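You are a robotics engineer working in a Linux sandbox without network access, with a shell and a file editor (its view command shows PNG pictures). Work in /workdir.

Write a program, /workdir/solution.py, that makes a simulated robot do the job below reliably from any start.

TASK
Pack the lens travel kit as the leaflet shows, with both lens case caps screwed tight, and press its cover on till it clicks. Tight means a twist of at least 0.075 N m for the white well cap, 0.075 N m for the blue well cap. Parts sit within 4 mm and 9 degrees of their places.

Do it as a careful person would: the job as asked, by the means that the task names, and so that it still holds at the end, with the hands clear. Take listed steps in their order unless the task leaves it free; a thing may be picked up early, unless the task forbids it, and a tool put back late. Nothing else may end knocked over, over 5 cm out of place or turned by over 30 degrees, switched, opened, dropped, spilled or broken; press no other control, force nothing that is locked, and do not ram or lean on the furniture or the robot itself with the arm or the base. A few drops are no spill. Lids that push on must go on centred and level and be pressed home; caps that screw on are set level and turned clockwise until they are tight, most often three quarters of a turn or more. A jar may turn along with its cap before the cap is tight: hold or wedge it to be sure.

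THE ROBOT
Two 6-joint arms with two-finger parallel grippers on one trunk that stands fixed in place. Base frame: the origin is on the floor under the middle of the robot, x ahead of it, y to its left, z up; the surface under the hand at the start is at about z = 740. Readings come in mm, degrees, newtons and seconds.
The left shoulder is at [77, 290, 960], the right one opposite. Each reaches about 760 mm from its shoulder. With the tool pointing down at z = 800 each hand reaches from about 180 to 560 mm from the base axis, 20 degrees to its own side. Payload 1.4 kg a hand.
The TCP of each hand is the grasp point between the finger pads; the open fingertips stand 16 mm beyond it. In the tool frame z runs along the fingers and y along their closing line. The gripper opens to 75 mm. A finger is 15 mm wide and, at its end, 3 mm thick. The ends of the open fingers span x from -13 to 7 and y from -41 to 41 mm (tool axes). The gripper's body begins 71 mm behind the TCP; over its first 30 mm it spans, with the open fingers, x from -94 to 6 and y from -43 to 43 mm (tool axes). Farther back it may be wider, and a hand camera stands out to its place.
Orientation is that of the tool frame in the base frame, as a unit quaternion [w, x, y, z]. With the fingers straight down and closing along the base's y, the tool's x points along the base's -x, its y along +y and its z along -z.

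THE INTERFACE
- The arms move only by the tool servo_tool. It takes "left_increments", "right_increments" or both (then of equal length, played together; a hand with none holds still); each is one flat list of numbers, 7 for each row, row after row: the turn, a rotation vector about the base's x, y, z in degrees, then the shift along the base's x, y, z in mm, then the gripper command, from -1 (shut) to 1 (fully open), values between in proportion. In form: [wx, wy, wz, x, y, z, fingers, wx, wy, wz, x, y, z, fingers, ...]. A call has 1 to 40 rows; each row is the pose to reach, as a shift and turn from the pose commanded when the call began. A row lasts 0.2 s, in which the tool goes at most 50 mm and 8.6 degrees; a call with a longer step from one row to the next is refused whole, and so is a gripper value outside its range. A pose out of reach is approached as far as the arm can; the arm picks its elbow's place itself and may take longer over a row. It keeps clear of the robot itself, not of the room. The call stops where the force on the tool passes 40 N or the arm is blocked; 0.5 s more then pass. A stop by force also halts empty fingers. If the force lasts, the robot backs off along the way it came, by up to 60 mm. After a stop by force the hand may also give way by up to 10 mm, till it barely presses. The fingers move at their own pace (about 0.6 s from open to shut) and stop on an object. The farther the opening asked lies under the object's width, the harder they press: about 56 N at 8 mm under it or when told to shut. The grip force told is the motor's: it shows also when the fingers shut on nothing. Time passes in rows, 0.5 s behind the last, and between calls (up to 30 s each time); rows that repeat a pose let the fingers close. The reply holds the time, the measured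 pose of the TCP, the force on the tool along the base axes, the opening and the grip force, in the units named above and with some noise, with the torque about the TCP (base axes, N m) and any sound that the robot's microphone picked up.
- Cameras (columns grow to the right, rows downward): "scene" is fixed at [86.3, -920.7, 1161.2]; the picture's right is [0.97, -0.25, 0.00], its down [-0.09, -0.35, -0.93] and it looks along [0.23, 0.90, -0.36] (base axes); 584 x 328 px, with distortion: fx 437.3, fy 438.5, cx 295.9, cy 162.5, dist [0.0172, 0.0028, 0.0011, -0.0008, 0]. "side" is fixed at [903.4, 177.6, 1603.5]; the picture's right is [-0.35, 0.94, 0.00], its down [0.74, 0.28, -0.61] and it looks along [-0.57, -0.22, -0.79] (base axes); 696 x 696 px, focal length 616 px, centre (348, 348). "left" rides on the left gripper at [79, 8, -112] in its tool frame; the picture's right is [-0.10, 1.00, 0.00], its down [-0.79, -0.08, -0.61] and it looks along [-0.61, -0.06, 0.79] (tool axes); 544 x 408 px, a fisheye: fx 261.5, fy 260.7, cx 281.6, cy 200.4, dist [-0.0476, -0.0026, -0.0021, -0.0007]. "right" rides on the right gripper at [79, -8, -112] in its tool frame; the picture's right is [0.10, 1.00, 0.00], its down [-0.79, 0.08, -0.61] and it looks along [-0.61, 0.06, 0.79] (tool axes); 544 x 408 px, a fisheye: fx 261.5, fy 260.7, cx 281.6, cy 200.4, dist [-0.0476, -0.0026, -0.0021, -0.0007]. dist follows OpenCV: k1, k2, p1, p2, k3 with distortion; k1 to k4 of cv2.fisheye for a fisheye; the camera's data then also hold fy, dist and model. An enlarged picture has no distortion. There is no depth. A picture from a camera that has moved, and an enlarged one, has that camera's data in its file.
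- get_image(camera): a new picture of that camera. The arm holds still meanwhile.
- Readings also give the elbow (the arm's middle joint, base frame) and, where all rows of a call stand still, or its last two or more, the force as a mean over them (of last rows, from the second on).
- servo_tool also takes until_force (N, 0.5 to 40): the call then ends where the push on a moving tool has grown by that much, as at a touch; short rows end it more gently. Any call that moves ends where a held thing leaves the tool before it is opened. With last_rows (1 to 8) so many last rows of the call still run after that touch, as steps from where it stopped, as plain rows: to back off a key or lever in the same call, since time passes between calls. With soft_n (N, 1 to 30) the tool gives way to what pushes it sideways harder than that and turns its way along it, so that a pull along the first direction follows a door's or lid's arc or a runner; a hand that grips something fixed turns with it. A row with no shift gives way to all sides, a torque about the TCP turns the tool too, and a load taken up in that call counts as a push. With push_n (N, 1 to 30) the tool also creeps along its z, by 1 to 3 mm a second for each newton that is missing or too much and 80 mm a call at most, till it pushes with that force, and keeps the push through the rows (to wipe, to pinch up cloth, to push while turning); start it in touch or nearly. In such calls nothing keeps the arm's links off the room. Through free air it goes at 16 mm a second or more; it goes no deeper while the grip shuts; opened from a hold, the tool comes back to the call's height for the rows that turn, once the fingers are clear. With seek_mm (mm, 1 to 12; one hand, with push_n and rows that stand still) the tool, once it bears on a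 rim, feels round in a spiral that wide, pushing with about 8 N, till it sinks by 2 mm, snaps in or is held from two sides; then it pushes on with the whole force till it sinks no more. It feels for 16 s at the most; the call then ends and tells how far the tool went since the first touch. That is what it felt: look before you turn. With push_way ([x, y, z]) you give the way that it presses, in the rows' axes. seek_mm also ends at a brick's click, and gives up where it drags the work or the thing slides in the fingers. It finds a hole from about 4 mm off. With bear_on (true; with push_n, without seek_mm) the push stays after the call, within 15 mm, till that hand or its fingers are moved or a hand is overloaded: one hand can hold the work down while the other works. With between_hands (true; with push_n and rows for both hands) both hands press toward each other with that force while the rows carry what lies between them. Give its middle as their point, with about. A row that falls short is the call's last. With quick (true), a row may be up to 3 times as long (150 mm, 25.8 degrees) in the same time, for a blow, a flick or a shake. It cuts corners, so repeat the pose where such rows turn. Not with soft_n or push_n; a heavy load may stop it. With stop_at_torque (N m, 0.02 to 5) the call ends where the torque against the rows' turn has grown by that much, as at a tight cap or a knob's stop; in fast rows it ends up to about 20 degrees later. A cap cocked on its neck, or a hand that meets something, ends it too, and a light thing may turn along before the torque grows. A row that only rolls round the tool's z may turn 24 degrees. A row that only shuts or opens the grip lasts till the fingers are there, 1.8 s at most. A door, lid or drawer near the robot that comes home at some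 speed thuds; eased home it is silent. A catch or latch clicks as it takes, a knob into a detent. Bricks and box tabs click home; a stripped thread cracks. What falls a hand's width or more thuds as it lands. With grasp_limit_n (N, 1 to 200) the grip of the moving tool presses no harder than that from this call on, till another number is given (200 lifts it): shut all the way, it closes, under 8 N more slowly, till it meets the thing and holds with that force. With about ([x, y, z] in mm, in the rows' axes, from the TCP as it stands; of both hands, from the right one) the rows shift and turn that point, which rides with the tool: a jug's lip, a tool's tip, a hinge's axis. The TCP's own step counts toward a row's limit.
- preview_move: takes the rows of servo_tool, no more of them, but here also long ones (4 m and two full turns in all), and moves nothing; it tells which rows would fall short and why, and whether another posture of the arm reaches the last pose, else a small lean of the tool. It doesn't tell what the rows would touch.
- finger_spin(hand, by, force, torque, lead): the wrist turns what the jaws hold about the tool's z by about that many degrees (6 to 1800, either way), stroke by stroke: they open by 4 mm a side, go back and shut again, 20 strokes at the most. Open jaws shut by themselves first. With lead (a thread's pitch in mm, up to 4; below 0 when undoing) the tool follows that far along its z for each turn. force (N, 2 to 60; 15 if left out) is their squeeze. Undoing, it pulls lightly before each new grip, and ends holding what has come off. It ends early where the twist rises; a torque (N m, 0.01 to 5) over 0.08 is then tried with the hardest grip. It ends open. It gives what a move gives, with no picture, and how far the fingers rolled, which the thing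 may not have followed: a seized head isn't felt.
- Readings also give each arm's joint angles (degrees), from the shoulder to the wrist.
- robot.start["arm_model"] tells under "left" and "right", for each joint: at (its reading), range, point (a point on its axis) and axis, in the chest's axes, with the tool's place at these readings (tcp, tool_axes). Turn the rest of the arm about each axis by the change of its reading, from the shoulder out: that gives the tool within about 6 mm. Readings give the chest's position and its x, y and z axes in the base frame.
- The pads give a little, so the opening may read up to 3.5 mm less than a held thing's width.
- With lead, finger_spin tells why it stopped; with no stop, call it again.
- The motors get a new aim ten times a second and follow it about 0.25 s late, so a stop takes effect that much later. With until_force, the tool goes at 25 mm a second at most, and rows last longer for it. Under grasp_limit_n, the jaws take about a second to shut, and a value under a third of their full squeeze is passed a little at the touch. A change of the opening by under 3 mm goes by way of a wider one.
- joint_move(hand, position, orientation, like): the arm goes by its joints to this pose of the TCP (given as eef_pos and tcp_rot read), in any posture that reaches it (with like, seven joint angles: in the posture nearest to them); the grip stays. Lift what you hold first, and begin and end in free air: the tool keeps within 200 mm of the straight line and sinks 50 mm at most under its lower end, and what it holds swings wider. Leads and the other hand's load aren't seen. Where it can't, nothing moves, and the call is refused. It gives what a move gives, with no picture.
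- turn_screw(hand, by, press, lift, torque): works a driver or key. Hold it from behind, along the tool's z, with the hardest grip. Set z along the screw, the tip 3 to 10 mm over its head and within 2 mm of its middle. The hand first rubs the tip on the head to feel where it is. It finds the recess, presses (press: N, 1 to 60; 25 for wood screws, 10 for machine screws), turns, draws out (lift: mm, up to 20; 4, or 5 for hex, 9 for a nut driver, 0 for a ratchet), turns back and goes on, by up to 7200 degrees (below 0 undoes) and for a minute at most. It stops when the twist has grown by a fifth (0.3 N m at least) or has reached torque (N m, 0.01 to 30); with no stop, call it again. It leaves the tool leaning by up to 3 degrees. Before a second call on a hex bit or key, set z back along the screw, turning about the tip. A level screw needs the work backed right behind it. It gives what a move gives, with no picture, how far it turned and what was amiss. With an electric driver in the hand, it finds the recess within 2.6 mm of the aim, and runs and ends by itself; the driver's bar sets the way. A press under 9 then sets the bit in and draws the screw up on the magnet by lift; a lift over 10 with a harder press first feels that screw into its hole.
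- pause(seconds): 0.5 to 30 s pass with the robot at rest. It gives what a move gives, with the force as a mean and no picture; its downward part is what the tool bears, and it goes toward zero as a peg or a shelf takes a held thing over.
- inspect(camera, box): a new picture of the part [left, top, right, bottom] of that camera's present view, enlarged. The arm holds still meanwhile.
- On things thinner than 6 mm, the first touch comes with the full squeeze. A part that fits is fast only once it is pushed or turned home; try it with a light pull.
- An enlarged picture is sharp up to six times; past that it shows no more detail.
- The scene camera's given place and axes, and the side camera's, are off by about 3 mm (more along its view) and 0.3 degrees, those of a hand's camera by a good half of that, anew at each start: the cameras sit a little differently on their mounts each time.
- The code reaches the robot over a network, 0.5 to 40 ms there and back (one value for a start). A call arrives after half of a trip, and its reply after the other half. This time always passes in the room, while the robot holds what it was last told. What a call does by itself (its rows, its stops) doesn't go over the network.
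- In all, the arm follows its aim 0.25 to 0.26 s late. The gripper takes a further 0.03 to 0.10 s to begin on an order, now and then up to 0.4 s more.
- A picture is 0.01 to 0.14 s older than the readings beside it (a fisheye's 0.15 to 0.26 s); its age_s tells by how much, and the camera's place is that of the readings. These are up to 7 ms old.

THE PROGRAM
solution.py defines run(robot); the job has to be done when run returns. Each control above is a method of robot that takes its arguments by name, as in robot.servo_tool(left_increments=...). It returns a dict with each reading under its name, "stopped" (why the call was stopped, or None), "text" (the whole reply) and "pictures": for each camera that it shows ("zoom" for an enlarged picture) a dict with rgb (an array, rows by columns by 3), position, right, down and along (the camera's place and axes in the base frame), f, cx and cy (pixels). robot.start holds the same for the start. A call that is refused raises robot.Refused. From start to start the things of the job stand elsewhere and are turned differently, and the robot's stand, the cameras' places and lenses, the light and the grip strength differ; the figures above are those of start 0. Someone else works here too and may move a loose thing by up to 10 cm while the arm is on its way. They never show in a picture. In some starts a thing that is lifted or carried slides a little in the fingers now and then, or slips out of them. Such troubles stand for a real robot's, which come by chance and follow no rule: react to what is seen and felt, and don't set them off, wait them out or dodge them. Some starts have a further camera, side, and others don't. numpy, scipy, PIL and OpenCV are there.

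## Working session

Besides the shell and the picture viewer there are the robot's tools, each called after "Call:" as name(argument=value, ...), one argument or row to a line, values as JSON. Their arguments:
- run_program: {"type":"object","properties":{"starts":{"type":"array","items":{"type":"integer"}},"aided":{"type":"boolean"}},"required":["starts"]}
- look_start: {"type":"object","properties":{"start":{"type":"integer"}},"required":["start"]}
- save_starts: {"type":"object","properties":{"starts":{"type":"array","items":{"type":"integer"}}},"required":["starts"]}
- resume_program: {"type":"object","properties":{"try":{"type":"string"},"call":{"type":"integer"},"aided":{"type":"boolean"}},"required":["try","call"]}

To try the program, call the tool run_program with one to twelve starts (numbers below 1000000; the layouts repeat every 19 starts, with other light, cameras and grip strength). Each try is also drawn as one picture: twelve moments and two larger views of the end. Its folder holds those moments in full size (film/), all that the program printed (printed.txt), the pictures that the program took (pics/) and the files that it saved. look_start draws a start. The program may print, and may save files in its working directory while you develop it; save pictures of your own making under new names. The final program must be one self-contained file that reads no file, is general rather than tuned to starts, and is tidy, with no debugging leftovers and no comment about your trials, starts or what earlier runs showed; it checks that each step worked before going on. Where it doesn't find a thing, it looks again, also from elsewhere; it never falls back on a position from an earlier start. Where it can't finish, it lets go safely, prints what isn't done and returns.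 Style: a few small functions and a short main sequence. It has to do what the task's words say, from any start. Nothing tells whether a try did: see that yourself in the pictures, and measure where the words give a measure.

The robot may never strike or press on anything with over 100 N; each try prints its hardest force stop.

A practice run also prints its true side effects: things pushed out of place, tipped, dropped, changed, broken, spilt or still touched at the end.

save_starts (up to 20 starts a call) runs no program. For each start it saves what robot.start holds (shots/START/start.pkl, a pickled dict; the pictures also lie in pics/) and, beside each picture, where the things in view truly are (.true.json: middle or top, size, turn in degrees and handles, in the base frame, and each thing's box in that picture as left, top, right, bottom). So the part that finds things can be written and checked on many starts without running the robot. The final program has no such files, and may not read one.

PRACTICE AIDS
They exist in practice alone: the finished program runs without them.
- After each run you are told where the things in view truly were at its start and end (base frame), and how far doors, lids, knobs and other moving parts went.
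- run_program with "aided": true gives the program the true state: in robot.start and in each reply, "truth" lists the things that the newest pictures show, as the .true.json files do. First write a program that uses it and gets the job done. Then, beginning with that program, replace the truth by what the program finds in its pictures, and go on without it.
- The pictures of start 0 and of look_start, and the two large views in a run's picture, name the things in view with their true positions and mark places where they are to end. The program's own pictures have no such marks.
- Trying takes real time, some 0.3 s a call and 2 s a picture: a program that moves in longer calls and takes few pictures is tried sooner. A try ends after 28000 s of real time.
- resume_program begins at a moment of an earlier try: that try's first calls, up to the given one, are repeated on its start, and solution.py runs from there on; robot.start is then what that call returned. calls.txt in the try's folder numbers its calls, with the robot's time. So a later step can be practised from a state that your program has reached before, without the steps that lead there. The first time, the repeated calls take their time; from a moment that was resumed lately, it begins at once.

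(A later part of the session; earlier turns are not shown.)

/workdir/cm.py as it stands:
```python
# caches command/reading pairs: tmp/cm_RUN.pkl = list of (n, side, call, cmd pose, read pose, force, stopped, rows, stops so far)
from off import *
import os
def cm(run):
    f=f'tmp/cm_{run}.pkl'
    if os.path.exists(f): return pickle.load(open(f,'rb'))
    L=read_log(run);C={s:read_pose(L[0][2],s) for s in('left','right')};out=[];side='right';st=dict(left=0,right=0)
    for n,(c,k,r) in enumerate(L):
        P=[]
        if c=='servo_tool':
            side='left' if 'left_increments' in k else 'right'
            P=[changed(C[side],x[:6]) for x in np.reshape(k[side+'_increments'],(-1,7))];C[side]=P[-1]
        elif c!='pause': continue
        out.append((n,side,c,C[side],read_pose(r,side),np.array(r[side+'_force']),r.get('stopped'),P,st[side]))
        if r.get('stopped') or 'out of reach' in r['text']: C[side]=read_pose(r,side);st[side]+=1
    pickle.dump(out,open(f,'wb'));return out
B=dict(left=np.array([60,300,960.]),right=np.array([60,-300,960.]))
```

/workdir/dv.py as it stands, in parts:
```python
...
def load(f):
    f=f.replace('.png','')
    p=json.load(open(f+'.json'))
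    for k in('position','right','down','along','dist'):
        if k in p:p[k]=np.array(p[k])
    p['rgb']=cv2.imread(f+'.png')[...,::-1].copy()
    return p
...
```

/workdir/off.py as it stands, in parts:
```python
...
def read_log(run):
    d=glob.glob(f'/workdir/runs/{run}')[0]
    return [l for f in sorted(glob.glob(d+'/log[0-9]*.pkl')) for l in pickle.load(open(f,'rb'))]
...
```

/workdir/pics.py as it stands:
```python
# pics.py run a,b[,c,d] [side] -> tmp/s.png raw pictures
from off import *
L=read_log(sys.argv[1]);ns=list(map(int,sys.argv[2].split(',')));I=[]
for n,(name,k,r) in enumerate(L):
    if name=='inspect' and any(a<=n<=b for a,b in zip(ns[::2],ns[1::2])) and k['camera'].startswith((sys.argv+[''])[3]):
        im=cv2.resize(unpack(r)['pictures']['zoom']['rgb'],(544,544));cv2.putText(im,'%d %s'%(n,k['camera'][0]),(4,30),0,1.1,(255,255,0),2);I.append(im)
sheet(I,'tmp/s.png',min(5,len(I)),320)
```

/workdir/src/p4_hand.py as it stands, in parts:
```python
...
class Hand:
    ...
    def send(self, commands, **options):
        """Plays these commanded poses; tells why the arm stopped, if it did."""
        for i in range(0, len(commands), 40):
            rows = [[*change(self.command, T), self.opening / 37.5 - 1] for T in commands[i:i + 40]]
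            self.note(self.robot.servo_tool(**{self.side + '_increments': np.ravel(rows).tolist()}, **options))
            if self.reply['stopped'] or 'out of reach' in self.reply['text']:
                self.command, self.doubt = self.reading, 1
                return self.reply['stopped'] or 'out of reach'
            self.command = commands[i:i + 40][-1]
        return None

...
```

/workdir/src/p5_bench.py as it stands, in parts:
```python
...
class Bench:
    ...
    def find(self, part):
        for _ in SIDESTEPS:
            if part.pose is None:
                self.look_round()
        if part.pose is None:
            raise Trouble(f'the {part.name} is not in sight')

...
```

View /workdir/tmp/s.png

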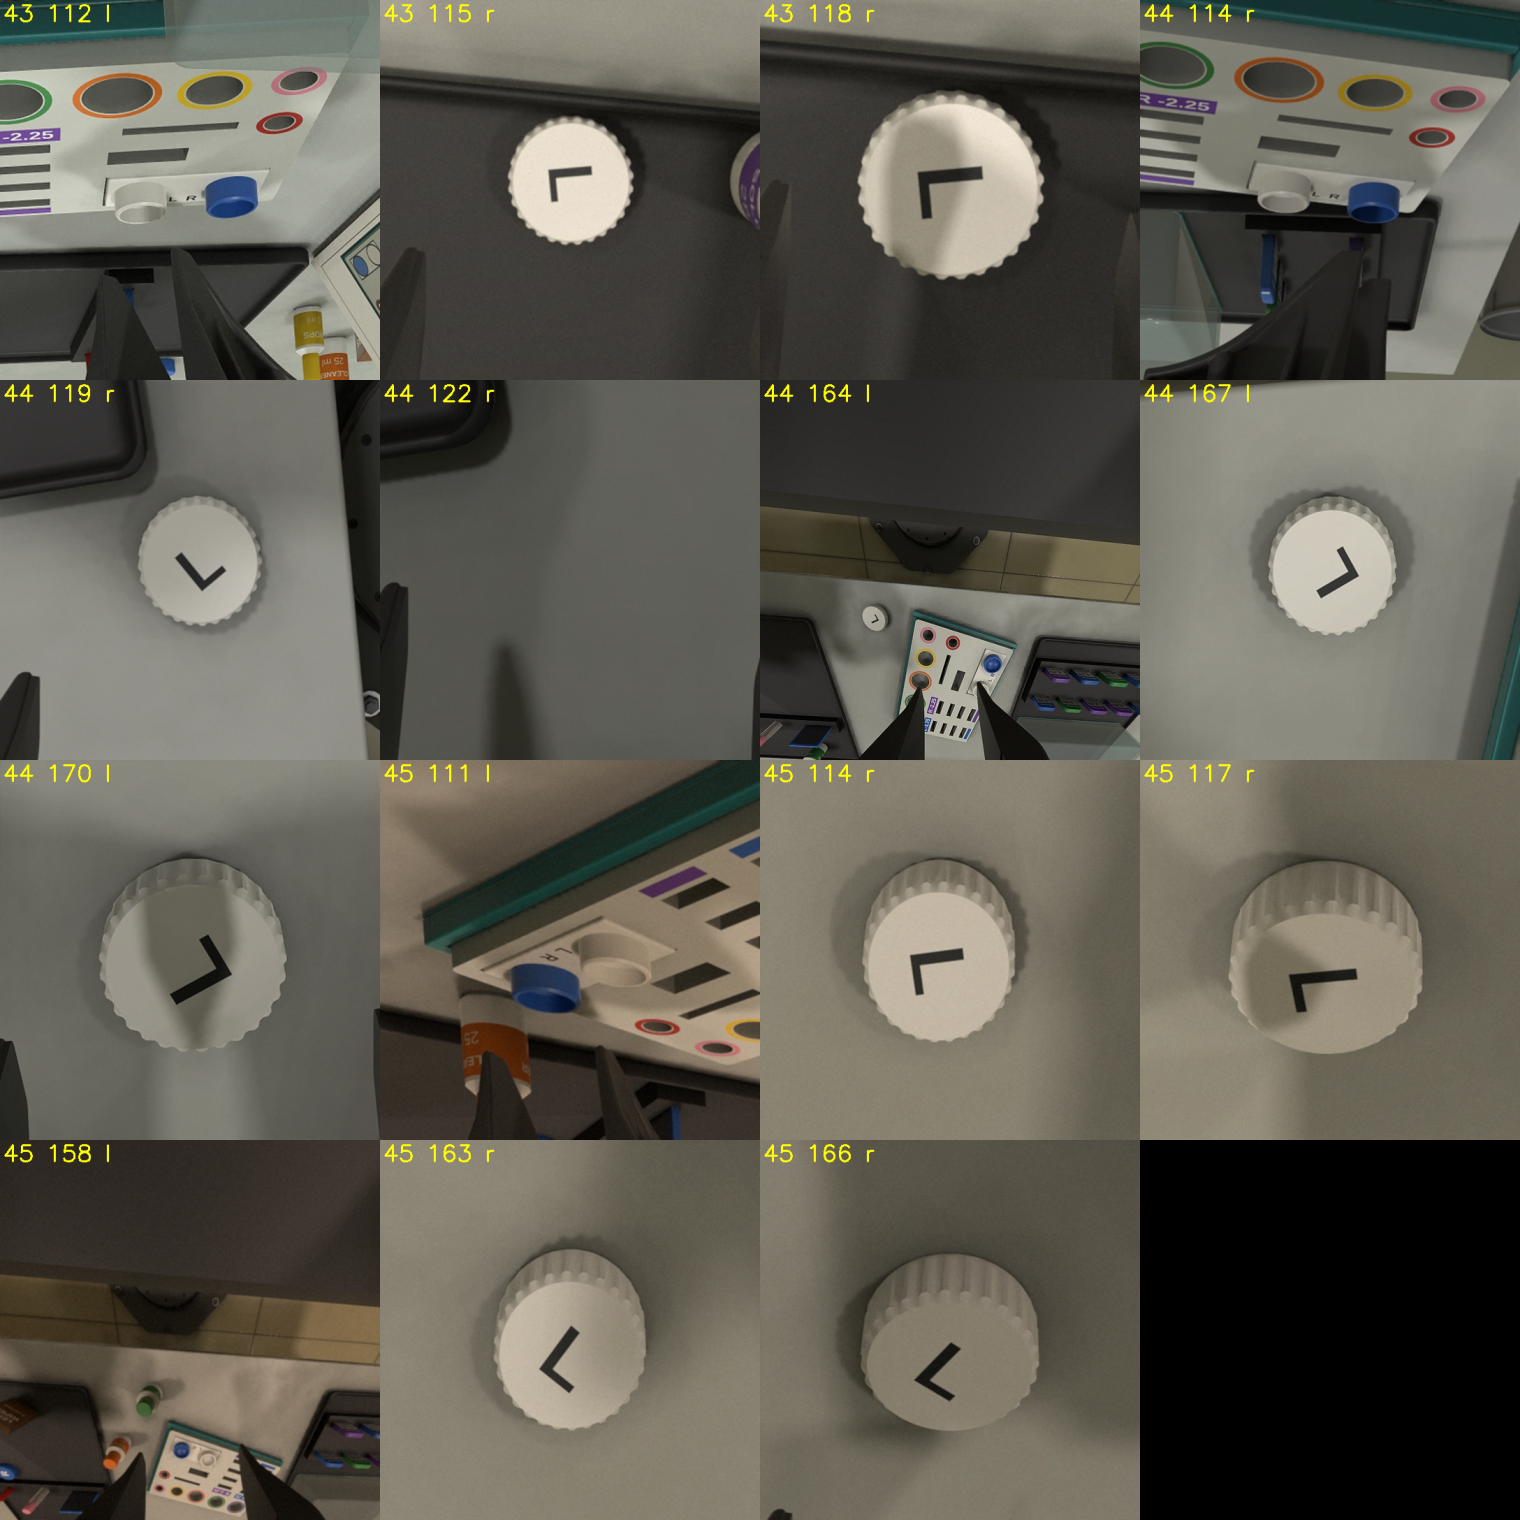

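```bash
cd /workdir && cat lg.py cq.py; python3 lg.py 031_start46 179 185 j | cut -c1-330; python3 lg.py 031_start46 295 300 j | cut -c1-330; python3 lg.py 031_start53 555 560 j | cut -c1-330
```

```text
# lg.py run a b : readings of calls a..b
from off import *
np.set_printoptions(precision=1,suppress=True,linewidth=200)
L=read_log(sys.argv[1]);side='left'
for n in range(max(1,int(sys.argv[2])-20),int(sys.argv[3])+1):
    c,k,r=L[n]
    if c=='servo_tool': side='left' if 'left_increments' in k else 'right'
    if n<int(sys.argv[2]) or c=='inspect': continue
    print(n,c[:5],r['time'],side[0],len(k.get(side+'_increments',[]))//7,np.array(k.get(side+'_increments',[0]*7)[-4:-1]),np.array(r[side+'_eef_pos']),'F',np.array(r[side+'_force']).round(),'gap',r[side+'_finger_gap'],np.array(r[side+'_joint angles']).round() if 'j' in sys.argv else '',r.get('heard') or '',(r.get('stopped') or '')[:50])
# cq.py run a b : commanded vs read joints
from cm import *
np.set_printoptions(precision=1,suppress=True,linewidth=200)
for n,s,c,C,M,F,stp,P,k in cm(sys.argv[1]):
    if int(sys.argv[2])<=n<=int(sys.argv[3]):
        q=joints(B[s],C);print(n,s[0],len(P),M[:3,3].round(),q.round(),'min e %.0f'%min([joints(B[s],T)[2] for T in P+[C]]),'dq',joints(B[s],M)-q,'dx',change(C,M)[3:],F.round(),(stp or '')[:40])
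180 servo 294.8 r 17 [-208.8 -135.1   79.7] [ 198.5 -162.9  909. ] F [1. 2. 0.] gap 50.0 [ 54.   1.   0. 122.  64.  95. -23.]  
181 pause 295.8 r 0 [0 0 0] [ 198.5 -162.9  909. ] F [1. 2. 0.] gap 50.0 [ 54.   1.   0. 122.  64.  95. -23.]  
183 servo 296.8 r 7 [  -1.7   -0.6 -103.4] [ 196.7 -163.1  852.8] F [ 0. -1.  4.] gap 50.0 [ 54.   6.   0. 131.  50.  94. -23.]  
184 servo 297.7 r 2 [0. 0. 0.] [ 196.5 -163.8  852.8] F [-0. -0.  2.] gap 58.1 [ 54.   6.   0. 131.  50.  94. -23.]  
185 servo 299.6 r 7 [ 0.3 -1.3 59.9] [ 196.3 -164.8  908.7] F [-0. -4. -4.] gap 58.1 [ 54.   1.   0. 122.  64.  94. -23.]  
296 servo 478.5 l 34 [-77.3 419.   73.4] [249.4 304.7 907.5] F [ 0. -1.  0.] gap 25.0 [ 24.  -6.   0. 132.  72. 132. 114.]  
297 pause 479.5 l 0 [0 0 0] [249.4 305.1 907.8] F [ 1. -1. -0.] gap 25.0 [ 24.  -6.   0. 132.  72. 132. 114.]  
299 servo 481.1 l 7 [ -2.    1.5 -74.8] [250.  308.8 844.6] F [-0. -0.  1.] gap 25.0 [ 22.   4.   0. 140.  57. 131. 118.]  
300 servo 482.2 l 2 [0. 0. 0.] [249.5 308.8 844. ] F [-1.  0.  0.] gap 32.9 [ 22.   4.   0. 140.  57. 131. 118.]  
556 servo 814.6 r 16 [-180.   -75.7   67. ] [ 211.1 -189.9  904.2] F [2. 2. 0.] gap 30.0 [ 58.  -4.   0. 130.  64. 101. -60.]  
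557 pause 815.6 r 0 [0 0 0] [ 211.1 -189.9  904.2] F [ 2.  2. -1.] gap 30.0 [ 58.  -4.   0. 130.  64. 101. -60.]  
559 servo 817.4 r 6 [ -1.1  -0.1 -65.1] [ 208.3 -192.5  845.9] F [2. 0. 1.] gap 30.0 [ 59.   3.   0. 139.  48. 102. -60.]  
560 servo 818.4 r 2 [0. 0. 0.] [ 210.1 -191.6  846.3] F [-0.  1.  1.] gap 37.9 [ 58.   3.   0. 139.  48. 102. -60.]  
```

```bash
cd /workdir && python3 - <<'E'
from off import *
for run,ns in (('031_start46',(183,230,299)),('031_start53',(559,606))):
    L=read_log(run)
    for n in ns:
        t=L[n][2]['text'];i=t.find('out of reach');print(run,n,t[i-20:i+420].split('\n')[0]);print(L[n][2]['right_elbow'],L[n][2]['left_elbow'])
E
python3 cq.py 031_start46 180 184;python3 cq.py 031_start46 226 231; python3 cq.py 031_start46 296 299; python3 cq.py 031_start53 556 560; python3 - <<'E'
import pickle
s=pickle.load(open('/workdir/shots/8/start.pkl','rb'))
for side in('left','right'):
    m=s['arm_model'][side]
    print(side,m if not isinstance(m,dict) else {k:v for k,v in m.items()})
E
```

```text
031_start46 183  1221.9]
[87.9, -261.0, 1221.9] [72.0, 305.1, 1224.0]
031_start46 230  1220.9]
[99.8, -252.2, 1220.9] [69.1, 304.1, 1224.1]
031_start46 299 , 1222.8]
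[65.9, -304.8, 1224.0] [93.9, 286.1, 1222.8]
031_start53 559  1224.0]
[78.0, -269.9, 1224.0] [35.0, 292.2, 1220.2]
031_start53 606  1223.1]
[79.9, -267.0, 1223.1] [37.0, 293.0, 1219.9]
180 r 17 [ 198. -163.  909.] [ 54.   2. 121.  65.   5. -23.] min e 72 dq [-0.3 -0.5  1.1 -0.8 -0.7  0.2] dx [-2.4 -1.1 -3.1] [1. 2. 0.] 
181 r 0 [ 198. -163.  909.] [ 54.   2. 121.  65.   5. -23.] min e 121 dq [-0.3 -0.5  1.1 -0.8 -0.7  0.2] dx [-2.4 -1.1 -3.1] [1. 2. 0.] 
183 r 7 [ 197. -163.  853.] [ 54.  14. 134.  39.   5. -23.] min e 126 dq [-0.2 -7.9 -3.5 10.7 -0.8  0.4] dx [-2.6 -0.7 44.1] [ 0. -1.  4.] 
184 r 2 [ 196. -164.  853.] [ 54.   6. 131.  50.   5. -23.] min e 131 dq [-0.1 -0.   0.1  0.1 -0.  -0.1] dx [-0.2 -0.7  0. ] [-0. -0.  2.] 
226 l 0 [304. 288. 971.] [ 22.  -2. 116.  80.  52. 104.] min e 116 dq [-0.3  0.2 -0.6 -0.5 -0.5 -0.9] dx [2.7 1.4 0.1] [ 2.  0. -0.] 
227 r 13 [ 198. -166.  908.] [ 49.   2. 122.  64.   3. -13.] min e 115 dq [-0.1 -0.2  0.   0.3 -0.2 -0.1] dx [-0.9 -0.7  1.1] [-2. -4.  0.] 
228 r 0 [ 198. -166.  908.] [ 49.   2. 122.  64.   3. -13.] min e 122 dq [-0.1 -0.2  0.   0.4 -0.3 -0.2] dx [-1.1 -0.9  0.9] [-0. -0.  0.] 
230 r 7 [ 197. -163.  841.] [ 50.  15. 134.  38.   3. -12.] min e 127 dq [ 0.1 -6.3 -3.7 10.2 -0.2  0.2] dx [-1.   0.5 39.8] [-1.  0.  0.] 
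231 r 2 [ 197. -164.  840.] [ 50.   9. 130.  48.   3. -12.] min e 130 dq [-0.1  0.4 -0.1  0.1  0.1  0. ] dx [ 0.  -0.9 -0.9] [-0. -0. -0.] 
296 l 34 [249. 305. 908.] [ -24.   -6.  132.   73.  -42. -115.] min e 42 dq [ 0.1  0.   0.  -0.4  0.1  0.9] dx [ 0.5 -0.5 -0.6] [ 0. -1.  0.] 
297 l 0 [249. 305. 908.] [ -24.   -6.  132.   73.  -42. -115.] min e 132 dq [ 0.2 -0.  -0.  -0.3  0.1  0.7] dx [ 0.5 -0.1 -0.3] [ 1. -1. -0.] 
299 l 7 [250. 309. 845.] [ -23.    7.  140.   56.  -41. -120.] min e 136 dq [ 0.9 -3.1 -0.5  1.3 -0.4  2.6] dx [ 3.1  2.1 11.3] [-0. -0.  1.] 
556 r 16 [ 211. -190.  904.] [ 59.  -5. 130.  64.  12. -61.] min e 78 dq [-0.6  0.5  0.  -1.  -0.8  0.5] dx [ 0.6  2.2 -3.4] [2. 2. 0.] 
557 r 0 [ 211. -190.  904.] [ 59.  -5. 130.  64.  12. -61.] min e 130 dq [-0.6  0.5 -0.  -1.  -0.8  0.6] dx [ 0.6  2.2 -3.4] [ 2.  2. -1.] 
559 r 6 [ 208. -192.  846.] [ 59.   4. 139.  48.  12. -61.] min e 135 dq [-0.4 -1.2 -0.1  0.8 -0.7  0.5] dx [-1.2 -0.4  3.4] [2. 0. 1.] 
560 r 2 [ 210. -192.  846.] [ 59.   3. 139.  48.  12. -60.] min e 139 dq [-0.1  0.1 -0.2 -0.2  0.3  0. ] dx [1.8 0.9 0.4] [-0.  1.  1.] 
left {'at': [28.55, 11.64, 0.0, 95.59, 72.74, 89.72, 28.59], 'range': [[-148.0, 173.0], [-88.0, 118.0], [0.0, 0.0], [2.0, 175.0], [-88.0, 88.0], [2.0, 178.0], [-118.0, 118.0]], 'point': [[60.0, 300.0, -40.9], [77.6, 290.4, 0.0], [77.6, 290.4, 0.0], [124.3, 265.0, 258.6], [345.5, 144.6, 243.3], [380.2, 125.8, 169.3], [345.5, 144.5, 134.0]], 'axis': [[0.0, 0.0, -1.0], [0.4779, 0.8784, 0.0], [0.0, 0.0, 0.0], [0.4779, 0.8784, 0.0], [0.4779, 0.8784, 0.0], [0.8784, -0.4779, 0.0005], [0.0019, 0.0046, 1.0]], 'slides': [False, False, False, False, False, False, False], 'tcp': [301.2, 143.9, 3.1], 'tool_axes': [[-1.0, -0.0006, 0.0019], [-0.0007, 1.0, -0.0046], [-0.0019, -0.0046, -1.0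]]}
right {'at': [-32.73, 5.02, 0.0, 103.58, 71.55, 90.52, -32.64], 'range': [[-148.0, 173.0], [-88.0, 118.0], [0.0, 0.0], [2.0, 175.0], [-88.0, 88.0], [2.0, 178.0], [-118.0, 118.0]], 'point': [[60.0, -300.0, -40.9], [76.8, -310.8, 0.0], [76.8, -310.8, 0.0], [96.3, -323.3, 263.0], [307.7, -459.2, 241.7], [340.8, -480.5, 167.6], [307.3, -459.3, 132.4]], 'axis': [[0.0, 0.0, 1.0], [0.5407, 0.8412, 0.0], [0.0, 0.0, 0.0], [0.5407, 0.8412, 0.0], [0.5407, 0.8412, 0.0], [-0.8412, 0.5407, 0.0024], [-0.007, -0.0063, -1.0]], 'slides': [False, False, False, False, False, False, False], 'tcp': [262.4, -460.1, 1.7], 'tool_axes': [[-1.0, 0.0016, 0.0069], [0.0016, 1.0, -0.0063], [-0.007, -0.0063, -1.0]]}
```

```bash
cd /workdir && python3 - <<'E'
from off import *
for run,ns in (('031_start46',(183,230,299)),('031_start53',(559,606))):
    L=read_log(run)
    for n in ns:
        t=L[n][2]['text'];print(run,n,[l for l in t.split('\n') if 'reach' in l])
E
grep -ho "out of reach, appr.*" runs/*/printed.txt | cut -c1-400 | sed 's/[0-9.]\+/N/g' | sort | uniq -c | sort -rn | head -20
```

```text
031_start46 183 ["right hand out of reach, approached as far as the arm can: row 2 (row 2: the arm would meet the robot's body; short by 4.0 mm and 0.0 degrees)"]
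031_start46 230 ["right hand out of reach, approached as far as the arm can: row 3 (row 3: the arm would meet the robot's body; short by 15.0 mm and 0.0 degrees)"]
031_start46 299 ['left hand out of reach, approached as far as the arm can: row 5 (row 5: joint 6 at its end (1 is at the shoulder); short by 5.0 mm and 1.0 degrees)']
031_start53 559 ["right hand out of reach, approached as far as the arm can: row 6 (row 6: the arm would meet the robot's body; short by 5.0 mm and 0.0 degrees)"]
031_start53 606 ["right hand out of reach, approached as far as the arm can: row 5 (row 5: the arm would meet the robot's body; short by 4.0 mm and 0.0 degrees)"]
      9 out of reach, approached as far as the arm can: row N (row N: the arm would meet the robot's body; short by N mm and N degrees)"]
      6 out of reach, approached as far as the arm can: row N (row N: the arm would meet the other arm; short by N mm and N degrees)']
      5 out of reach, approached as far as the arm can: row N (row N: the arm can't take that pose from this posture; short by N mm and N degrees)"]
      4 out of reach, approached as far as the arm can: row N (row N: the arm is stretched; short by N mm and N degrees)']
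      4 out of reach, approached as far as the arm can: row N (row N: joint N at its end (N is at the shoulder); short by N mm and N degrees)']
```

```bash
cd /workdir && python3 - <<'E'
from off import *
a=cv2.imread('shots/8/pics/000_scene.png');b=cv2.imread('start0/pics/000_side.png')
a=cv2.resize(a,None,fx=2.12,fy=2.12)[:696]
a=np.pad(a,((0,696-a.shape[0]),(0,0),(0,0)))
cv2.imwrite('tmp/s.png',np.hstack([a,b]))
E
grep -l "robot's body" runs/*/printed.txt; cat e12.py; cat rec.py; cat build.sh
```

```text
runs/021_start1/printed.txt
runs/031_start46/printed.txt
runs/031_start53/printed.txt


def truth(name):
    r=REC.get_image(camera='scene');T=r.get('truth',[]);T=T.get('things',T) if isinstance(T,dict) else T
    try: return [(t['centre'],t['tilt']) for t in T if name.split()[0] in t['name']]
    except Exception: return str(T)[:300]
_pk=pack;_close=Errand.close_on;_pick=Errand.pick
def close_on(s,w):
    h=s.hand;h.look(apply(h.pose,block((70,70,-10),(70,70,30))))
    print('NOTE before',truth(s.part.name),'tip',apply(h.pose,[0,0,16]),'e',h.q[2],'tilt',180-lean(h.pose))
    try: _close(s,w)
    finally:
        h.look(apply(h.pose,block((70,70,-10),(70,70,30))))
        print('NOTE after',truth(s.part.name))
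Errand.close_on=close_on
def pack(bench,part):
    if 'bottle' in part.name and norm(part.pose[:2,3]-bench.hands[0].base[:2])>720:
        print('NOTE kit',bench.kit.pose[:2,3],'errors',bench.hands[0].errors)
        part.holds=part.holds[:1]+part.holds[2:];_pk(bench,part)
_sd=Errand.set_down
def set_down(s,T):
    h=s.hand;h.look(apply(h.pose,block((120,120,-10),(120,120,30))));print('NOTE lifted',truth(s.part.name),h.gap)
    h.fly(T@inv(s.held));h.look(apply(h.pose,block((120,120,-10),(120,120,30))));print('NOTE flown',truth(s.part.name),h.gap)
    _sd(s,T);print('NOTE down',truth(s.part.name));raise Enough('done')
Errand.set_down=set_down


import pickle, traceback, time
np.set_printoptions(precision=2,suppress=True,linewidth=170)
class Rec:
    def __init__(s,robot):
        s.r=robot; s.start=robot.start; s.Refused=robot.Refused; s.n=0; s.files=0; s.log=[('start',{},s.pack(robot.start))]
    def pack(s,r):
        return {a:({c:{d:(cv2.imencode('.png',e)[1] if d=='rgb' else e) for d,e in p.items()} for c,p in b.items()} if a=='pictures' else b) for a,b in r.items()}
    def flush(s):
        pickle.dump(s.log,open('log%02d.pkl'%s.files,'wb')); s.files+=1; s.log=[]
    def __getattr__(s,name):
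        def call(**k):
            r=getattr(s.r,name)(**k); s.n+=1
            s.log.append((name,k,s.pack(r)))
            if len(s.log)>=100: s.flush()
            extra=[l for l in r['text'].split('\n') if not l.startswith(('time','left_','right_','chest','left joints allow','right joints allow','stops so far'))]
            if extra and name not in('inspect','get_image'): print('   TEXT',s.n,name,extra)
            return r
        return call
_run=run
def run(robot):
    global REC
    REC=robot=Rec(robot);t0=time.time();err=''
    try: _run(robot)
    except Exception: err=traceback.format_exc()[-700:]
    robot.flush()
    print(err+'\n'*3000+'calls %d real %.0f cpu %.0f'%(robot.n,time.time()-t0,time.process_time()),err[-80:])
#!/bin/bash
# build.sh files... -> development build; build.sh -> final
cd /workdir
if [ -n "$1" ]; then cat src/p[0-9]_*.py "$@" > solution.py; else cat src/p[0-9]_*.py | grep -v '#D$' > solution.py; fi
python3 -m py_compile solution.py
```

View /workdir/tmp/s.png

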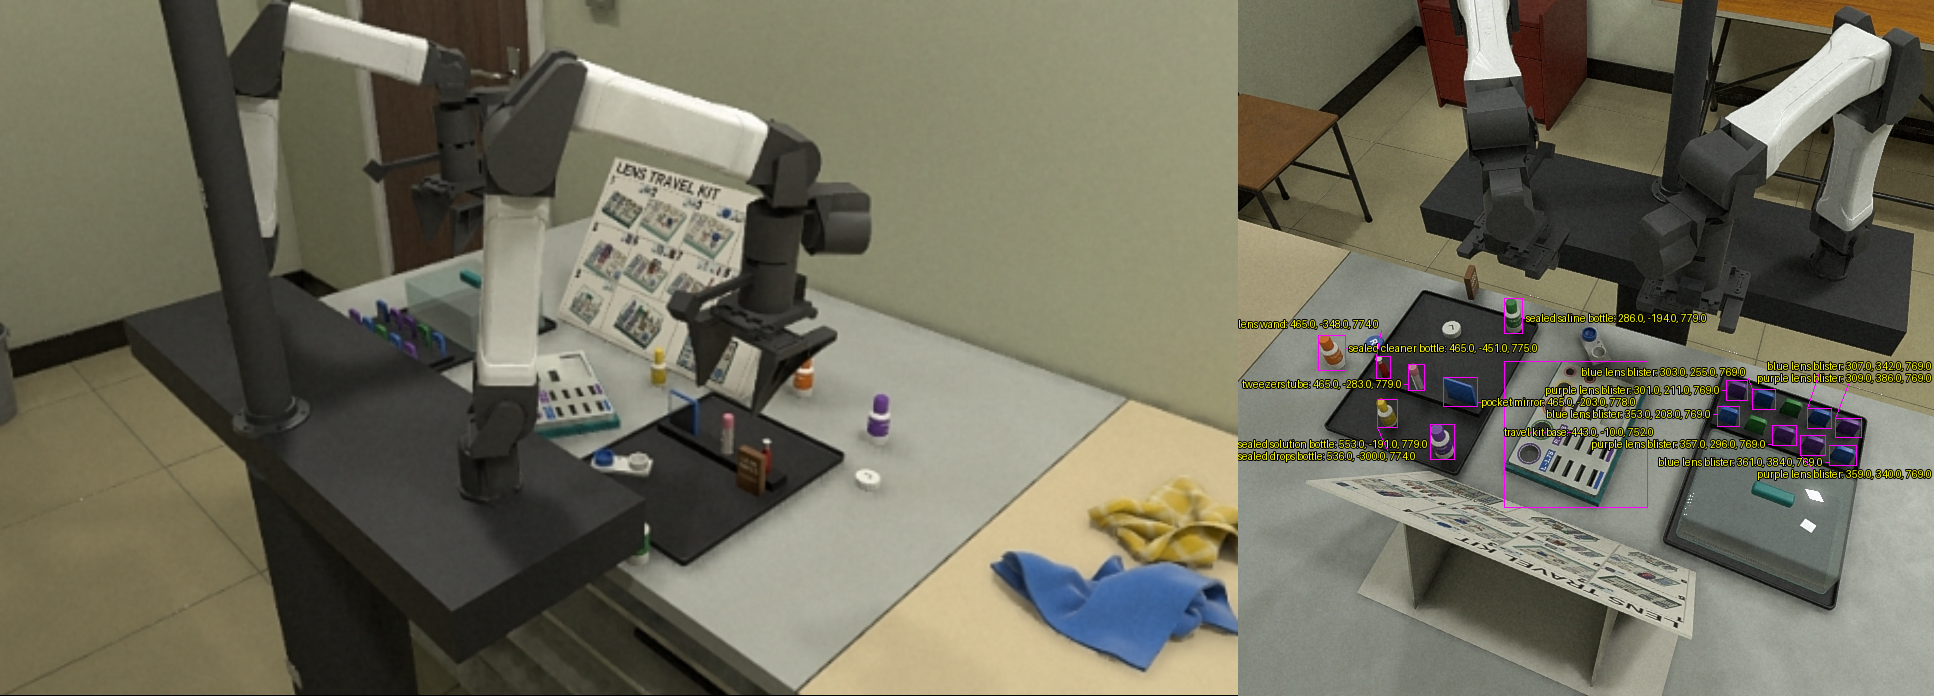

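```bash
cd /workdir; grep . runs/031_start52/printed.txt | grep -v " kit \| find \|rest" | tr -s ' ' | cut -c1-140 | head -60; python3 pics.py 031_start52 79,86,143,175,218,226
```

```text
== lens case 78 right cost 1.9 width 26 tilt 5 z 25 [ 292.82 -152.37 744.94] 
 pre 0.71 0.99 [ 0.03 -0.02 -0.25 0.87 -1.21 0.4 ] z 745.3
 pre 0.74 1.00 [ 0.1 -0.25 0.03 0.83 0.3 -2.77] z 742.6
 settle [-2.04 0.44 -0.05] e 132
 settle [0.37 0.29 0.43] e 133
 gap 31.7 52.9
The lens case: the fingers missed it.
TROUBLE 88
== lens case 129 right cost 1.9 width 26 tilt 5 z 25 [ 292.07 -152.92 745.18] 
 pre 0.71 0.99 [ 0.03 -0. -0.17 1.53 -0.2 0.24] z 745.4
 pre 0.73 1.00 [ 0.05 -0.16 0.02 0.77 0.07 -2.56] z 742.9
 settle [-0.55 -1.7 -0.33] e 132
 gap 31.7 52.8
The lens case: the fingers missed it.
TROUBLE 140
GIVEUP skip
== white cap 142 right cost 0.7 width 32 tilt 5 z 19 [ 439.15 -338.71 746.52] 
 pre 0.79 1.00 [ 0.08 -0.04 0. 2.89 0.01 -0.27] z 746.3
 pre 0.67 1.00 [ 0.06 -0.03 0. -0.11 -0.41 -3.11] z 743.1
 settle [-0.86 0.78 0.64] e 105
 gap 30.9 53.3
 seen 0.71 [145] [ 0.74 1.05 -0. 0.06 -0.19 0.23]
 seen 0.58 [145, 48] [ 0.33 0.21 0. 0.44 -0.06 -1.01]
 peck [0 0] [0. 0.] [-1.13 -0.15 -0. 0.38 -6.19 -4.12]
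 home [-1.15 -0.04 -0.01 -0.38 -5.43 -3.83]
 settle [-1.36 -1.86 -4.27] e 90
 settle [-0.21 -1.37 -0.57] e 91
 gap 11.2 53.1
The white cap: the fingers missed it.
TROUBLE 176
GIVEUP skip
== blue cap 217 right cost 3.3 width 32 tilt 0 z 18 [180.88 -93.55 740.43] 
 pre 0.42 0.34 [ 0. -0. 0. 0.1 -1.19 -0.1 ] z 740.3
 pre 0.00 0.00 [ 0. -0. 0. 0.07 0.01 -0.1 ] z 740.2
The blue cap: it is not where it was.
TROUBLE 225
== blue cap 267 right cost 3.4 width 32 tilt 0 z 18 [180.07 -93.33 740.28] 
 pre 0.42 0.34 [ 0. -0. 0. 0.72 -1.19 -0.06] z 740.2
 pre 0.00 0.00 [ 0. -0. 0. 0.05 0.01 -0.07] z 740.2
The blue cap: it is not where it was.
TROUBLE 275
GIVEUP too many rounds
Stopped: too many rounds. Not done: lens case, white cap, blue cap, blue blister, blue blister, blue blister, blue blister, purple blister, 
calls 279 real 790 cpu 118 
```

View /workdir/tmp/s.png

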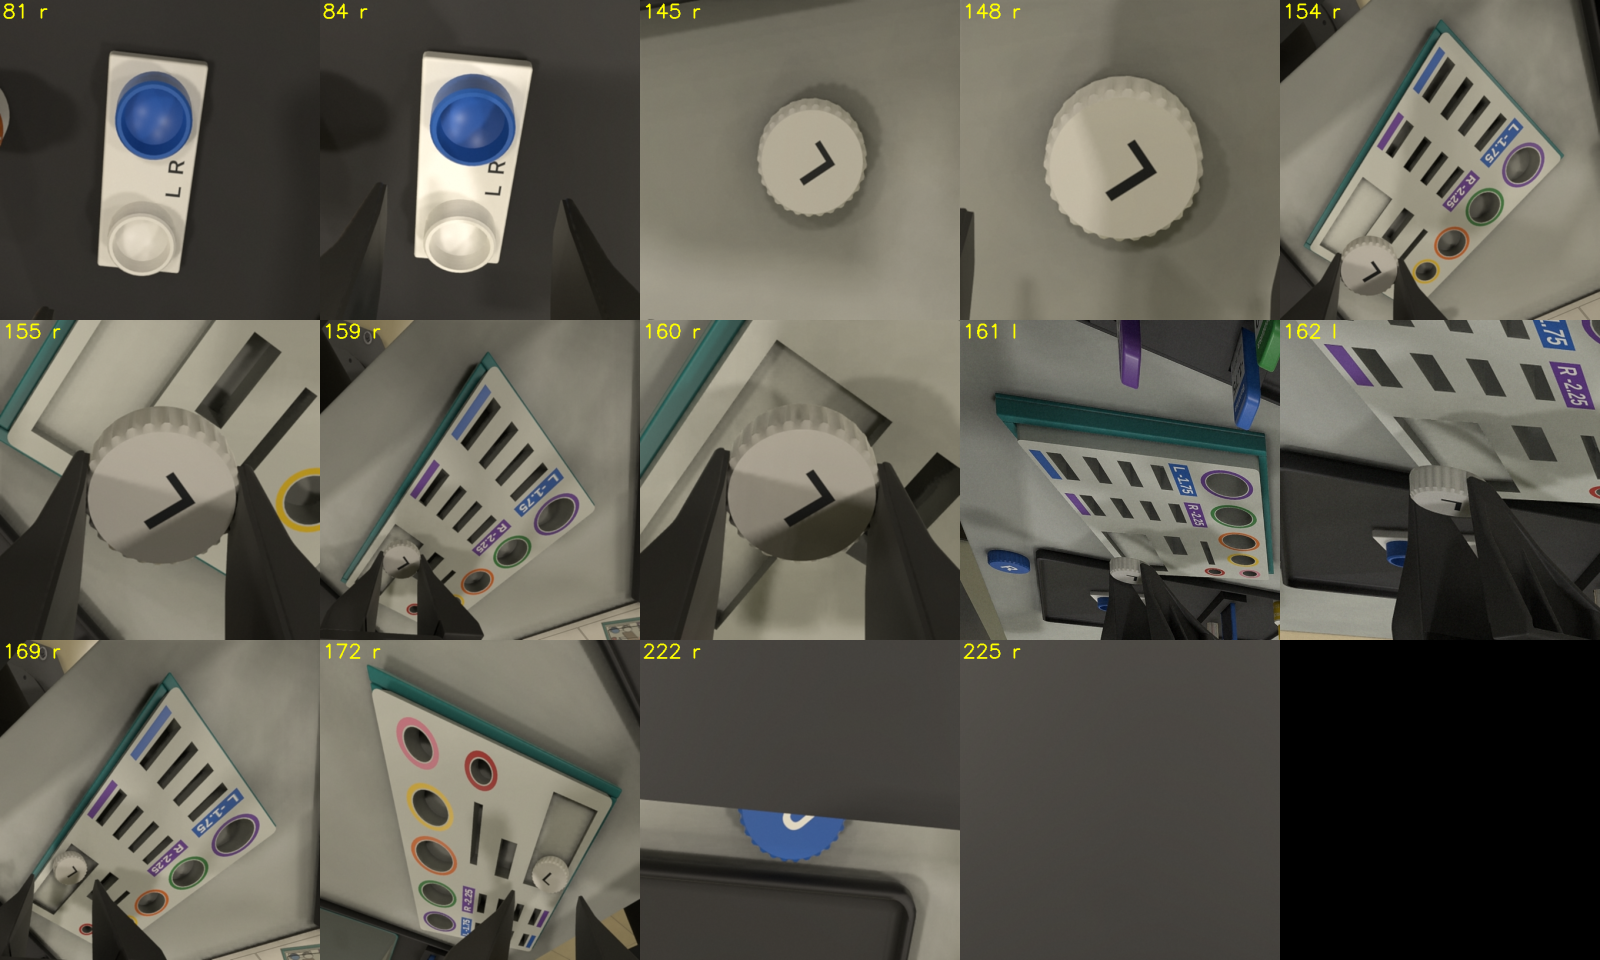

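```bash
cd /workdir && for d in runs/031_* runs/026_* runs/024_*; do echo -n "$(basename $d) "; awk '/== lens case/{f=1;c=0} f&&/pre /{p=$0} f&&/gap/{g=$2} f&&/seen/{c++; if(c<=2){sub(/.*\] \[/,"[");s=s $0}} /== white/{sub(/.*\[/,"[",p); print p, g, s; exit}' $d/printed.txt | tr -s ' '; done
```

```text
031_start41 [-0.01 0.07 -1.53 -0.05 0.14 3.07] z 746.1 24.4 [-0.08 -0.62 -0.42 0.4 0.08 -1.27][-0.31 -0.26 -0. 0.43 -0.1 -0.05]
031_start42 [-0.14 0.1 -0.06 0.31 -0.29 -0.76] z 744.5 24.4 [-0.01 -0.09 -0.36 0.55 -0.11 -0.49][-0.19 -0.44 -0.4 0.78 0.91 -0.4 ]
031_start43 [-0.42 0.02 -0.01 -0.07 -0.27 0.74] z 745.9 24.7 [ 1.52 -0.15 0.73 0.72 -0.3 -1.09][-2.2 0.01 -0.13 0.64 -0.85 -0.89]
031_start44 [ 0.05 -0. 0.07 0.69 0.58 -4.65] z 734.6 24.2 [ 0.74 -0.48 -0.23 -1.01 -0.47 0.03][ 0.87 0.4 -1.19 -1.58 -0.03 3.18]
031_start45 [-0.08 0.01 0.02 0.11 -0.02 -0.11] z 745.0 24.3 [ 0.78 -0.2 0.85 0.03 -0.66 -1.16][-1.47 -0.29 -0.37 0.89 -0.47 -0.56]
031_start46 [-0.01 -0.02 -0.61 -0.73 0.11 -0.71] z 744.5 24.5 [-0.04 0.22 0.84 -0.05 0.05 -0.33][-0.46 -0.88 -0.01 0.17 0.56 0.07]
031_start49 [ 0. -0.05 -0.51 -0.56 -0.15 -0.89] z 739.7 24.8 [ 0.06 -0.56 0.29 -0.45 -0.16 -0.35][ 0.27 -0.37 0.06 0.38 -0.09 -0.15]
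031_start51 [ 0.03 -0.01 -0.01 -0.24 0.09 0.34] z 742.2 24.8 [-0.16 1.24 0.73 0.12 -0.01 0.39][ 0.44 -1.23 -1.14 1.15 1.5 -0.55]
031_start52 [ 0.05 -0.16 0.02 0.77 0.07 -2.56] z 742.9 31.7 
031_start53 [ 0.02 -0.01 0.31 0.13 -0.32 2.18] z 739.1 24.7 [-0.26 0. 0.25 0.04 0.33 -0.04][-0.21 0.03 0.11 0.04 0.01 -0.13]
031_start54 [-0.06 -0.02 0.1 -0.05 -0.04 -0.59] z 743.1 24.7 [-0.02 0.09 -0.08 0.24 -0.15 -0.19][-0.56 0.15 -0.01 0.3 0.29 -0.64]
031_start55 [ 0.04 0.01 0.06 0.16 -0.15 0.53] z 739.6 24.3 [ 0.63 0.43 1.63 -0.59 0.13 -0.49][-1.28 -2.64 0.25 0.74 -0.4 0.51]
026_start10 [ 0. -0.02 0.12 0.38 0.18 -0.37] z 739.6 24.4 [-0.3 0.33 -0.32 0.63 -0.1 -0.38][ 0.14 -0.43 0.34 1.32 0.73 -0.94]
026_start12 [-0.09 0.05 0.05 0.01 -0.13 0.45] z 739.7 24.4 [-0.04 0.19 1.14 -0.84 0.88 0.23][-0.74 -0.74 -0.02 0.1 0.12 -0.69]
026_start17 [ 0.08 0.18 0.51 -0.51 -0.05 1.85] z 740.6 24.8 [ 0.07 0.11 -0.18 0.06 0.24 -0.89][-0.84 -0.9 0.18 0.02 0.18 -0.71]
026_start9 [ 0.06 -0.02 0.01 0.12 0.24 -0.71] z 739.1 24.3 [-1.28 -0.48 0.21 0.04 0.01 -0.45][-0.34 -0.22 0.12 0.05 0.14 -0.06]
024_start10 [ 0.02 -0.1 0.09 0.12 0.04 -1.19] z 738.8 24.4 [ 0.14 -0.07 0.25 -0.13 -0.52 0.51][ 0.36 -0.01 0.31 0.65 0.8 -0.52]
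024_start12 [ 0.03 -0.03 0.25 0.29 0.32 -0.97] z 738.8 24.4 [ 0.77 0.89 -0.77 -0.05 0.19 0.01][-1.42 -0.99 0.33 0.37 -0.41 -0.03]
024_start17 [ 0.02 0.01 -0.26 0.08 -0.43 0.26] z 738.9 24.8 [ 0.23 0.18 -0.06 -0.17 0.38 -0.14][-0.84 -0.6 0.31 -0.22 -0.97 -0.37]
024_start18 [-0.03 0. 0.07 -0.09 -0.25 -0.52] z 739.4 24.5 [ 0.86 -0.12 -2.44 -0.07 0.3 -0.92][-6.51 -0.31 -2.21 0.63 -2.33 -5.82]
024_start9 [ 0.11 -0.02 0.09 0.51 0.14 -2.44] z 738.0 24.3 [-0.85 -0.61 0.45 -0.01 0.38 0.4 ][-0.8 -0.14 -0.08 0.02 -0.01 0.41]
```

```bash
cd /workdir && for x in "45 413 555" "46 495 640" "54 653 795"; do set -- $x; echo "--- $1"; awk "/^== .* $2 /{f=1} /^== .* $3 /{f=0} /would not/{f=0} f" runs/031_start$1/printed.txt | grep -v " kit \| find \|rest" | tr -s ' ' | cut -c1-120 | head -32; done
```

```text
--- 45
== blue blister 413 left cost 1.6 width 7 tilt 0 z 45 [340.26 324.08 745.76] 
 pre 1.00 1.00 [-0.16 -0.55 0.42 -0.3 -0.96 -2.2 ] z 743.6
 pre 0.98 1.00 [-0.04 -0.19 -0.04 -0.06 0.07 0.39] z 744.0
 settle [-1.05 -0.16 -0.1 ] e 132
 gap 6.1 56.9
 seen 0.57 [47] [-0.37 0.06 -0.01 0. -0.23 0.11]
 seen 0.97 [45, 47] [-3.62 1.31 -0.04 -0.54 -0.94 2.2 ]
 peck [ 0 -1] [0. 0.] [ 0.22 0.58 -0.16 -0.71 1.52 16.51]
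 peck [ 0 -1] [0. 0.] [ 0.31 0.51 -0.07 -0.03 2.19 16.8 ]
 seen 0.92 [45, 46] [-0.85 0.49 -0.04 -0.22 -0.31 -0.47]
 peck [ 0 -1] [0.65 0.25] [ 0.27 0.23 0.31 -0.98 0.81 15.97]
 peck [ 0 -1] [-0.92 0.37] [-0.14 0.24 -0.06 -1.19 0.17 15.95]
 seen 0.94 [45, 42] [-0.78 0.48 -0.03 0.13 0.4 1.46]
 peck [ 0 -1] [ 0.51 -1.1 ] [ 0.44 0.26 0.34 0.18 0.3 17.41]
 peck [ 0 -1] [0.44 1.33] [ 1.08 0.34 0.07 -0.08 5.55 17.52]
 seen 0.90 [45, 43] [-0.13 0.27 -0.03 -0.15 -0.11 -0.13]
 peck [ 0 -1] [-1.37 -0.75] [ 0.39 0.56 -0.04 -2.1 0.78 17.9 ]
 peck [ 0 -1] [ 1.66 -0.42] [ 0.27 0.84 0.26 0.63 0.25 17.3 ]
 seen 0.86 [45, 42] [-0.19 0.15 -0.02 -0.03 0.21 0.36]
 peck [ 0 -1] [-1. 1.56] [ 0.68 0.49 -0.16 -1.28 5.29 17.67]
 peck [ 0 -1] [-0.35 -1.95] [ 0.78 0.44 0.07 -1.42 1.1 17.87]
 seen 0.93 [46, 43] [-0.56 0.15 -0.02 0.07 -0.35 -0.2 ]
 peck [ 0 -1] [1.68 1.26] [ 0.16 0.78 -0.02 0.12 2.78 17.55]
 peck [ 0 -1] [-2.2 0.24] [ 0.34 0.77 -0.11 -2.29 2.03 17.38]
 seen 0.92 [45, 41] [ 0.24 0.06 -0.03 -0.06 0.31 0.63]
 peck [ 0 -1] [ 1.52 -1.76] [ 0.5 0.64 0.37 -1.13 0.37 18.07]
 peck [ 0 -1] [0.1 2.42] [ 0.32 0.76 0.15 -1.47 1.86 18.29]
--- 46
== purple blister 495 left cost 2.3 width 7 tilt 5 z 46 [244.58 182.79 747.23] 
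 pre 1.00 1.00 [ 0.01 -0.31 -0.32 2. 1.23 0.23] z 747.5
 pre 0.83 0.97 [-0. -0.3 0.03 0.1 0.32 0.86] z 748.3
 settle [-0.64 -0.22 1.01] e 134
 gap 5.9 53.9
 seen 0.85 [41] [-2.59 1.32 -0.03 0.23 -0.49 0.23]
 seen 0.72 [41, 40] [ 1.67 -1.56 0.03 -0.8 -1.76 4.95]
 peck [0 1] [0. 0.] [ 0.11 -0.43 -0.53 -2.97 0.86 7.22]
 home [ 0.07 0.39 -0.28 -3.44 0.55 6.87]
 peck [0 1] [0. 0.] [ 0.28 -0.13 -0.15 -1.12 0.86 6.87]
 home [-0.19 0.41 -0.46 -2.63 -0.12 7.11]
 seen 0.69 [43, 25] [ 1.29 -0.59 -0.02 0.2 0.46 -0.35]
 peck [0 1] [-0.59 -0.38] [ 0.17 -0.33 -0.25 -1.85 0.76 6.8 ]
 home [-0.02 0.45 0.01 -2.66 0.16 7.26]
 peck [0 1] [ 0.97 -0.18] [-0.1 -0.31 -0.18 0.38 0.14 6.97]
 home [-0.17 -0. -0.08 -0.81 0.02 6.88]
 seen 0.63 [42, 34] [ 1.08 -0.82 -0.01 -0.92 -1.23 5.02]
 peck [0 1] [-0.72 0.97] [-1.09 1.1 -0.65 -6.04 -1.44 28.89]
 peck [0 1] [-0.16 -1.39] [-0.19 0.18 -0.33 -2.37 -1.36 12.4 ]
 seen 0.70 [43, 27] [-0.59 0.39 -0.02 0.06 0.16 -1.48]
 peck [0 1] [1.19 1.02] [-0.2 0.18 -0.57 -1.94 0.31 10.39]
 peck [0 1] [-1.71 0.07] [-0.11 -0.13 -0.41 -2.24 -0.27 10.55]
 seen 0.72 [42, 32] [-1.35 0.86 0.02 0.15 0.16 -1.1 ]
 peck [0 1] [ 1.3 -1.32] [-0.12 0.29 -0.23 -0.89 -0.84 9.16]
 home [-0.36 0.55 -0.38 -2.22 -0.69 9.17]
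 peck [0 1] [-0.06 1.98] [-0.52 -0.4 -0.01 0.81 0.51 9.2 ]
 home [-0.24 -0.16 0.04 -0.57 0.22 8.96]
 seen 0.72 [41, 23] [ 1.5 -0.66 -0.01 -0.88 -1.16 4.3 ]
 peck [0 1] [-1.4 -1.56] [-0.18 -0.15 -0.56 -4.6 -0.53 13.68]
 peck [0 1] [2.2 0.2] [-0.29 0.32 -0.4 -2.35 -0.38 14.1 ]
 seen 0.65 [40, 23] [-0.47 0.18 -0.03 -0.25 -0.44 0.89]
 peck [0 1] [-1.82 1.45] [-0.52 0.17 -0.08 -3.2 -1.06 14.87]
--- 54
== wipes 653 left cost 1.2 width 12 tilt 15 z 56 [482.56 27.63 740.58] 
 pre 0.78 0.95 [ 0.22 0.11 0.67 -0.11 -1.48 0.02] z 740.6
 pre 1.00 0.99 [-0.03 0.03 -0.13 0.36 0.14 -0.91] z 739.7
 settle [-0.51 0.46 0. ] e 60
 gap 11.0 52.1
 seen 0.99 [69] [ 0.26 -0.23 -0.06 0.1 0.2 1.15]
 seen 0.86 [69, 71] [ 0.57 0.13 -0.05 -0.14 0.11 0. ]
 peck [-1 -1] [0. 0.] [ 0.63 -0.45 0.09 2.4 0.82 18.4 ]
 peck [-1 -1] [0. 0.] [ 0.96 -0.34 0.07 2.13 1.8 18.27]
 seen 0.82 [69, 71] [ 0.02 0.18 -0.07 -0.12 -0.1 -0.08]
 peck [-1 -1] [ 0.67 -0.2 ] [ 0.55 -0.56 0.01 2.92 1.51 17.9 ]
 peck [-1 -1] [-0.5 0.85] [ 0.19 -0.26 0.11 0.06 2.2 17.93]
 seen 0.85 [69, 43] [-0.16 0.1 -0.01 -0.07 -0.02 0.08]
 peck [-1 -1] [-0.26 -1.18] [ 0.31 -0.58 0.29 1.66 -0.68 17.94]
 peck [-1 -1] [1.15 0.79] [ 0.61 -0.4 -0.01 3.24 2.41 18.11]
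 seen 0.81 [69, 44] [ 0.38 0.34 -0.05 -0.17 0.16 -0.01]
 peck [-1 -1] [-1.55 0.23] [ 0.31 -0.2 -0.02 -0.69 1.76 18.61]
 peck [-1 -1] [ 1.07 -1.34] [ 0.01 -0.39 0.21 2.33 -0.5 17.61]
 seen 0.78 [69, 71] [-0.7 -0.3 -0.03 0.11 -0.24 -0.08]
 peck [-1 -1] [0.15 1.85] [ 0.49 -0.31 0.12 1.11 2.64 17.98]
 peck [-1 -1] [-1.46 -1.34] [ 0.52 -0.15 0.27 -0.57 0.75 17.76]
 seen 0.78 [69, 43] [ 0.41 0.09 -0.01 -0.04 0.2 0.09]
 peck [-1 -1] [ 2.1 -0.02] [ 0.66 -0.32 0.1 3.21 2.96 18.09]
 peck [-1 -1] [-1.6 1.53] [ 0.41 -0.35 -0.08 0.53 1.47 18.63]
 seen 0.82 [69, 43] [ 0.46 0.18 -0. -0.07 0.14 0. ]
 peck [-1 -1] [ 0.14 -2.32] [-0. -0.52 0.35 1.46 -0.71 17.68]
 peck [-1 -1] [1.54 1.87] [ 0.68 -0.24 -0.14 3.29 4.34 17.91]
```

```bash
cd /workdir && cat pk.py; python3 pics.py 031_start45 420,445
```

```text
# pk.py run : kinematic estimate of the held part against the truth, at each call of each peck
from rp import *
np.set_printoptions(precision=1,suppress=True,linewidth=200,sign=' ',floatmode='fixed')
run=sys.argv[1]
d=f'/workdir/runs/{run}';s=open(d+'/solution.py').read().split('import pickle, traceback')[0]
G={};exec(compile(s,'sol','exec'),G);R=Replay(run);G['REC']=R
C=pickle.load(open(d+'/search.pkl','rb'));G['search']=lambda v,p,*a:[G['Find'](*x) for x in C[(R.n,p.name)]]
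S={};sh=G['sight_held'];OUT=[]
def note(tag):
    b,h,p,held=S['x'];tr=R.L[R.n][2]['truth'];K=[t for t in R.L[0][2]['truth'] if 'kit' in t['name']][0];K=shift(*K['centre'][:2],764)@turn(z=K['yaw'])
    E=inv(b.kit.pose)@h.pose@held;c=apply(E,[0,0,p.size[2]/2]);t=min(tr,key=lambda t:norm(apply(inv(K),t['centre'])-c));tc=apply(inv(K),t['centre'])
    OUT.append(dict(n=R.n,tag=tag,name=p.name,side=h.side,est=c-p.seat[:3,3],true=tc-p.seat[:3,3],q=h.q,qc=joints(h.base,h.command),play=h.play,K=K,foot=E[:3,3]-p.seat[:3,3],tilt=t['tilt'],yaw=t['yaw']-heading(K)))
def sh2(b,h,p,held,w):
    r=sh(b,h,p,held,w);S['x']=b,h,p,r
    if len(w)>1: note('hover')
    return r
G['sight_held']=sh2;pk=G['peck'];mv=G['Hand'].move
def pk2(*a):
    def mv2(*a,**k): mv(*a,**k);note('peck')
    G['Hand'].move=mv2
    try: return pk(*a)
    finally: G['Hand'].move=mv
G['peck']=pk2
try:
    with contextlib.redirect_stdout(io.StringIO()): G['run'](R)
except (Done,Exception) as e: print('end:',repr(e))
pickle.dump(OUT,open(f'tmp/pk_{run}.pkl','wb'))
```

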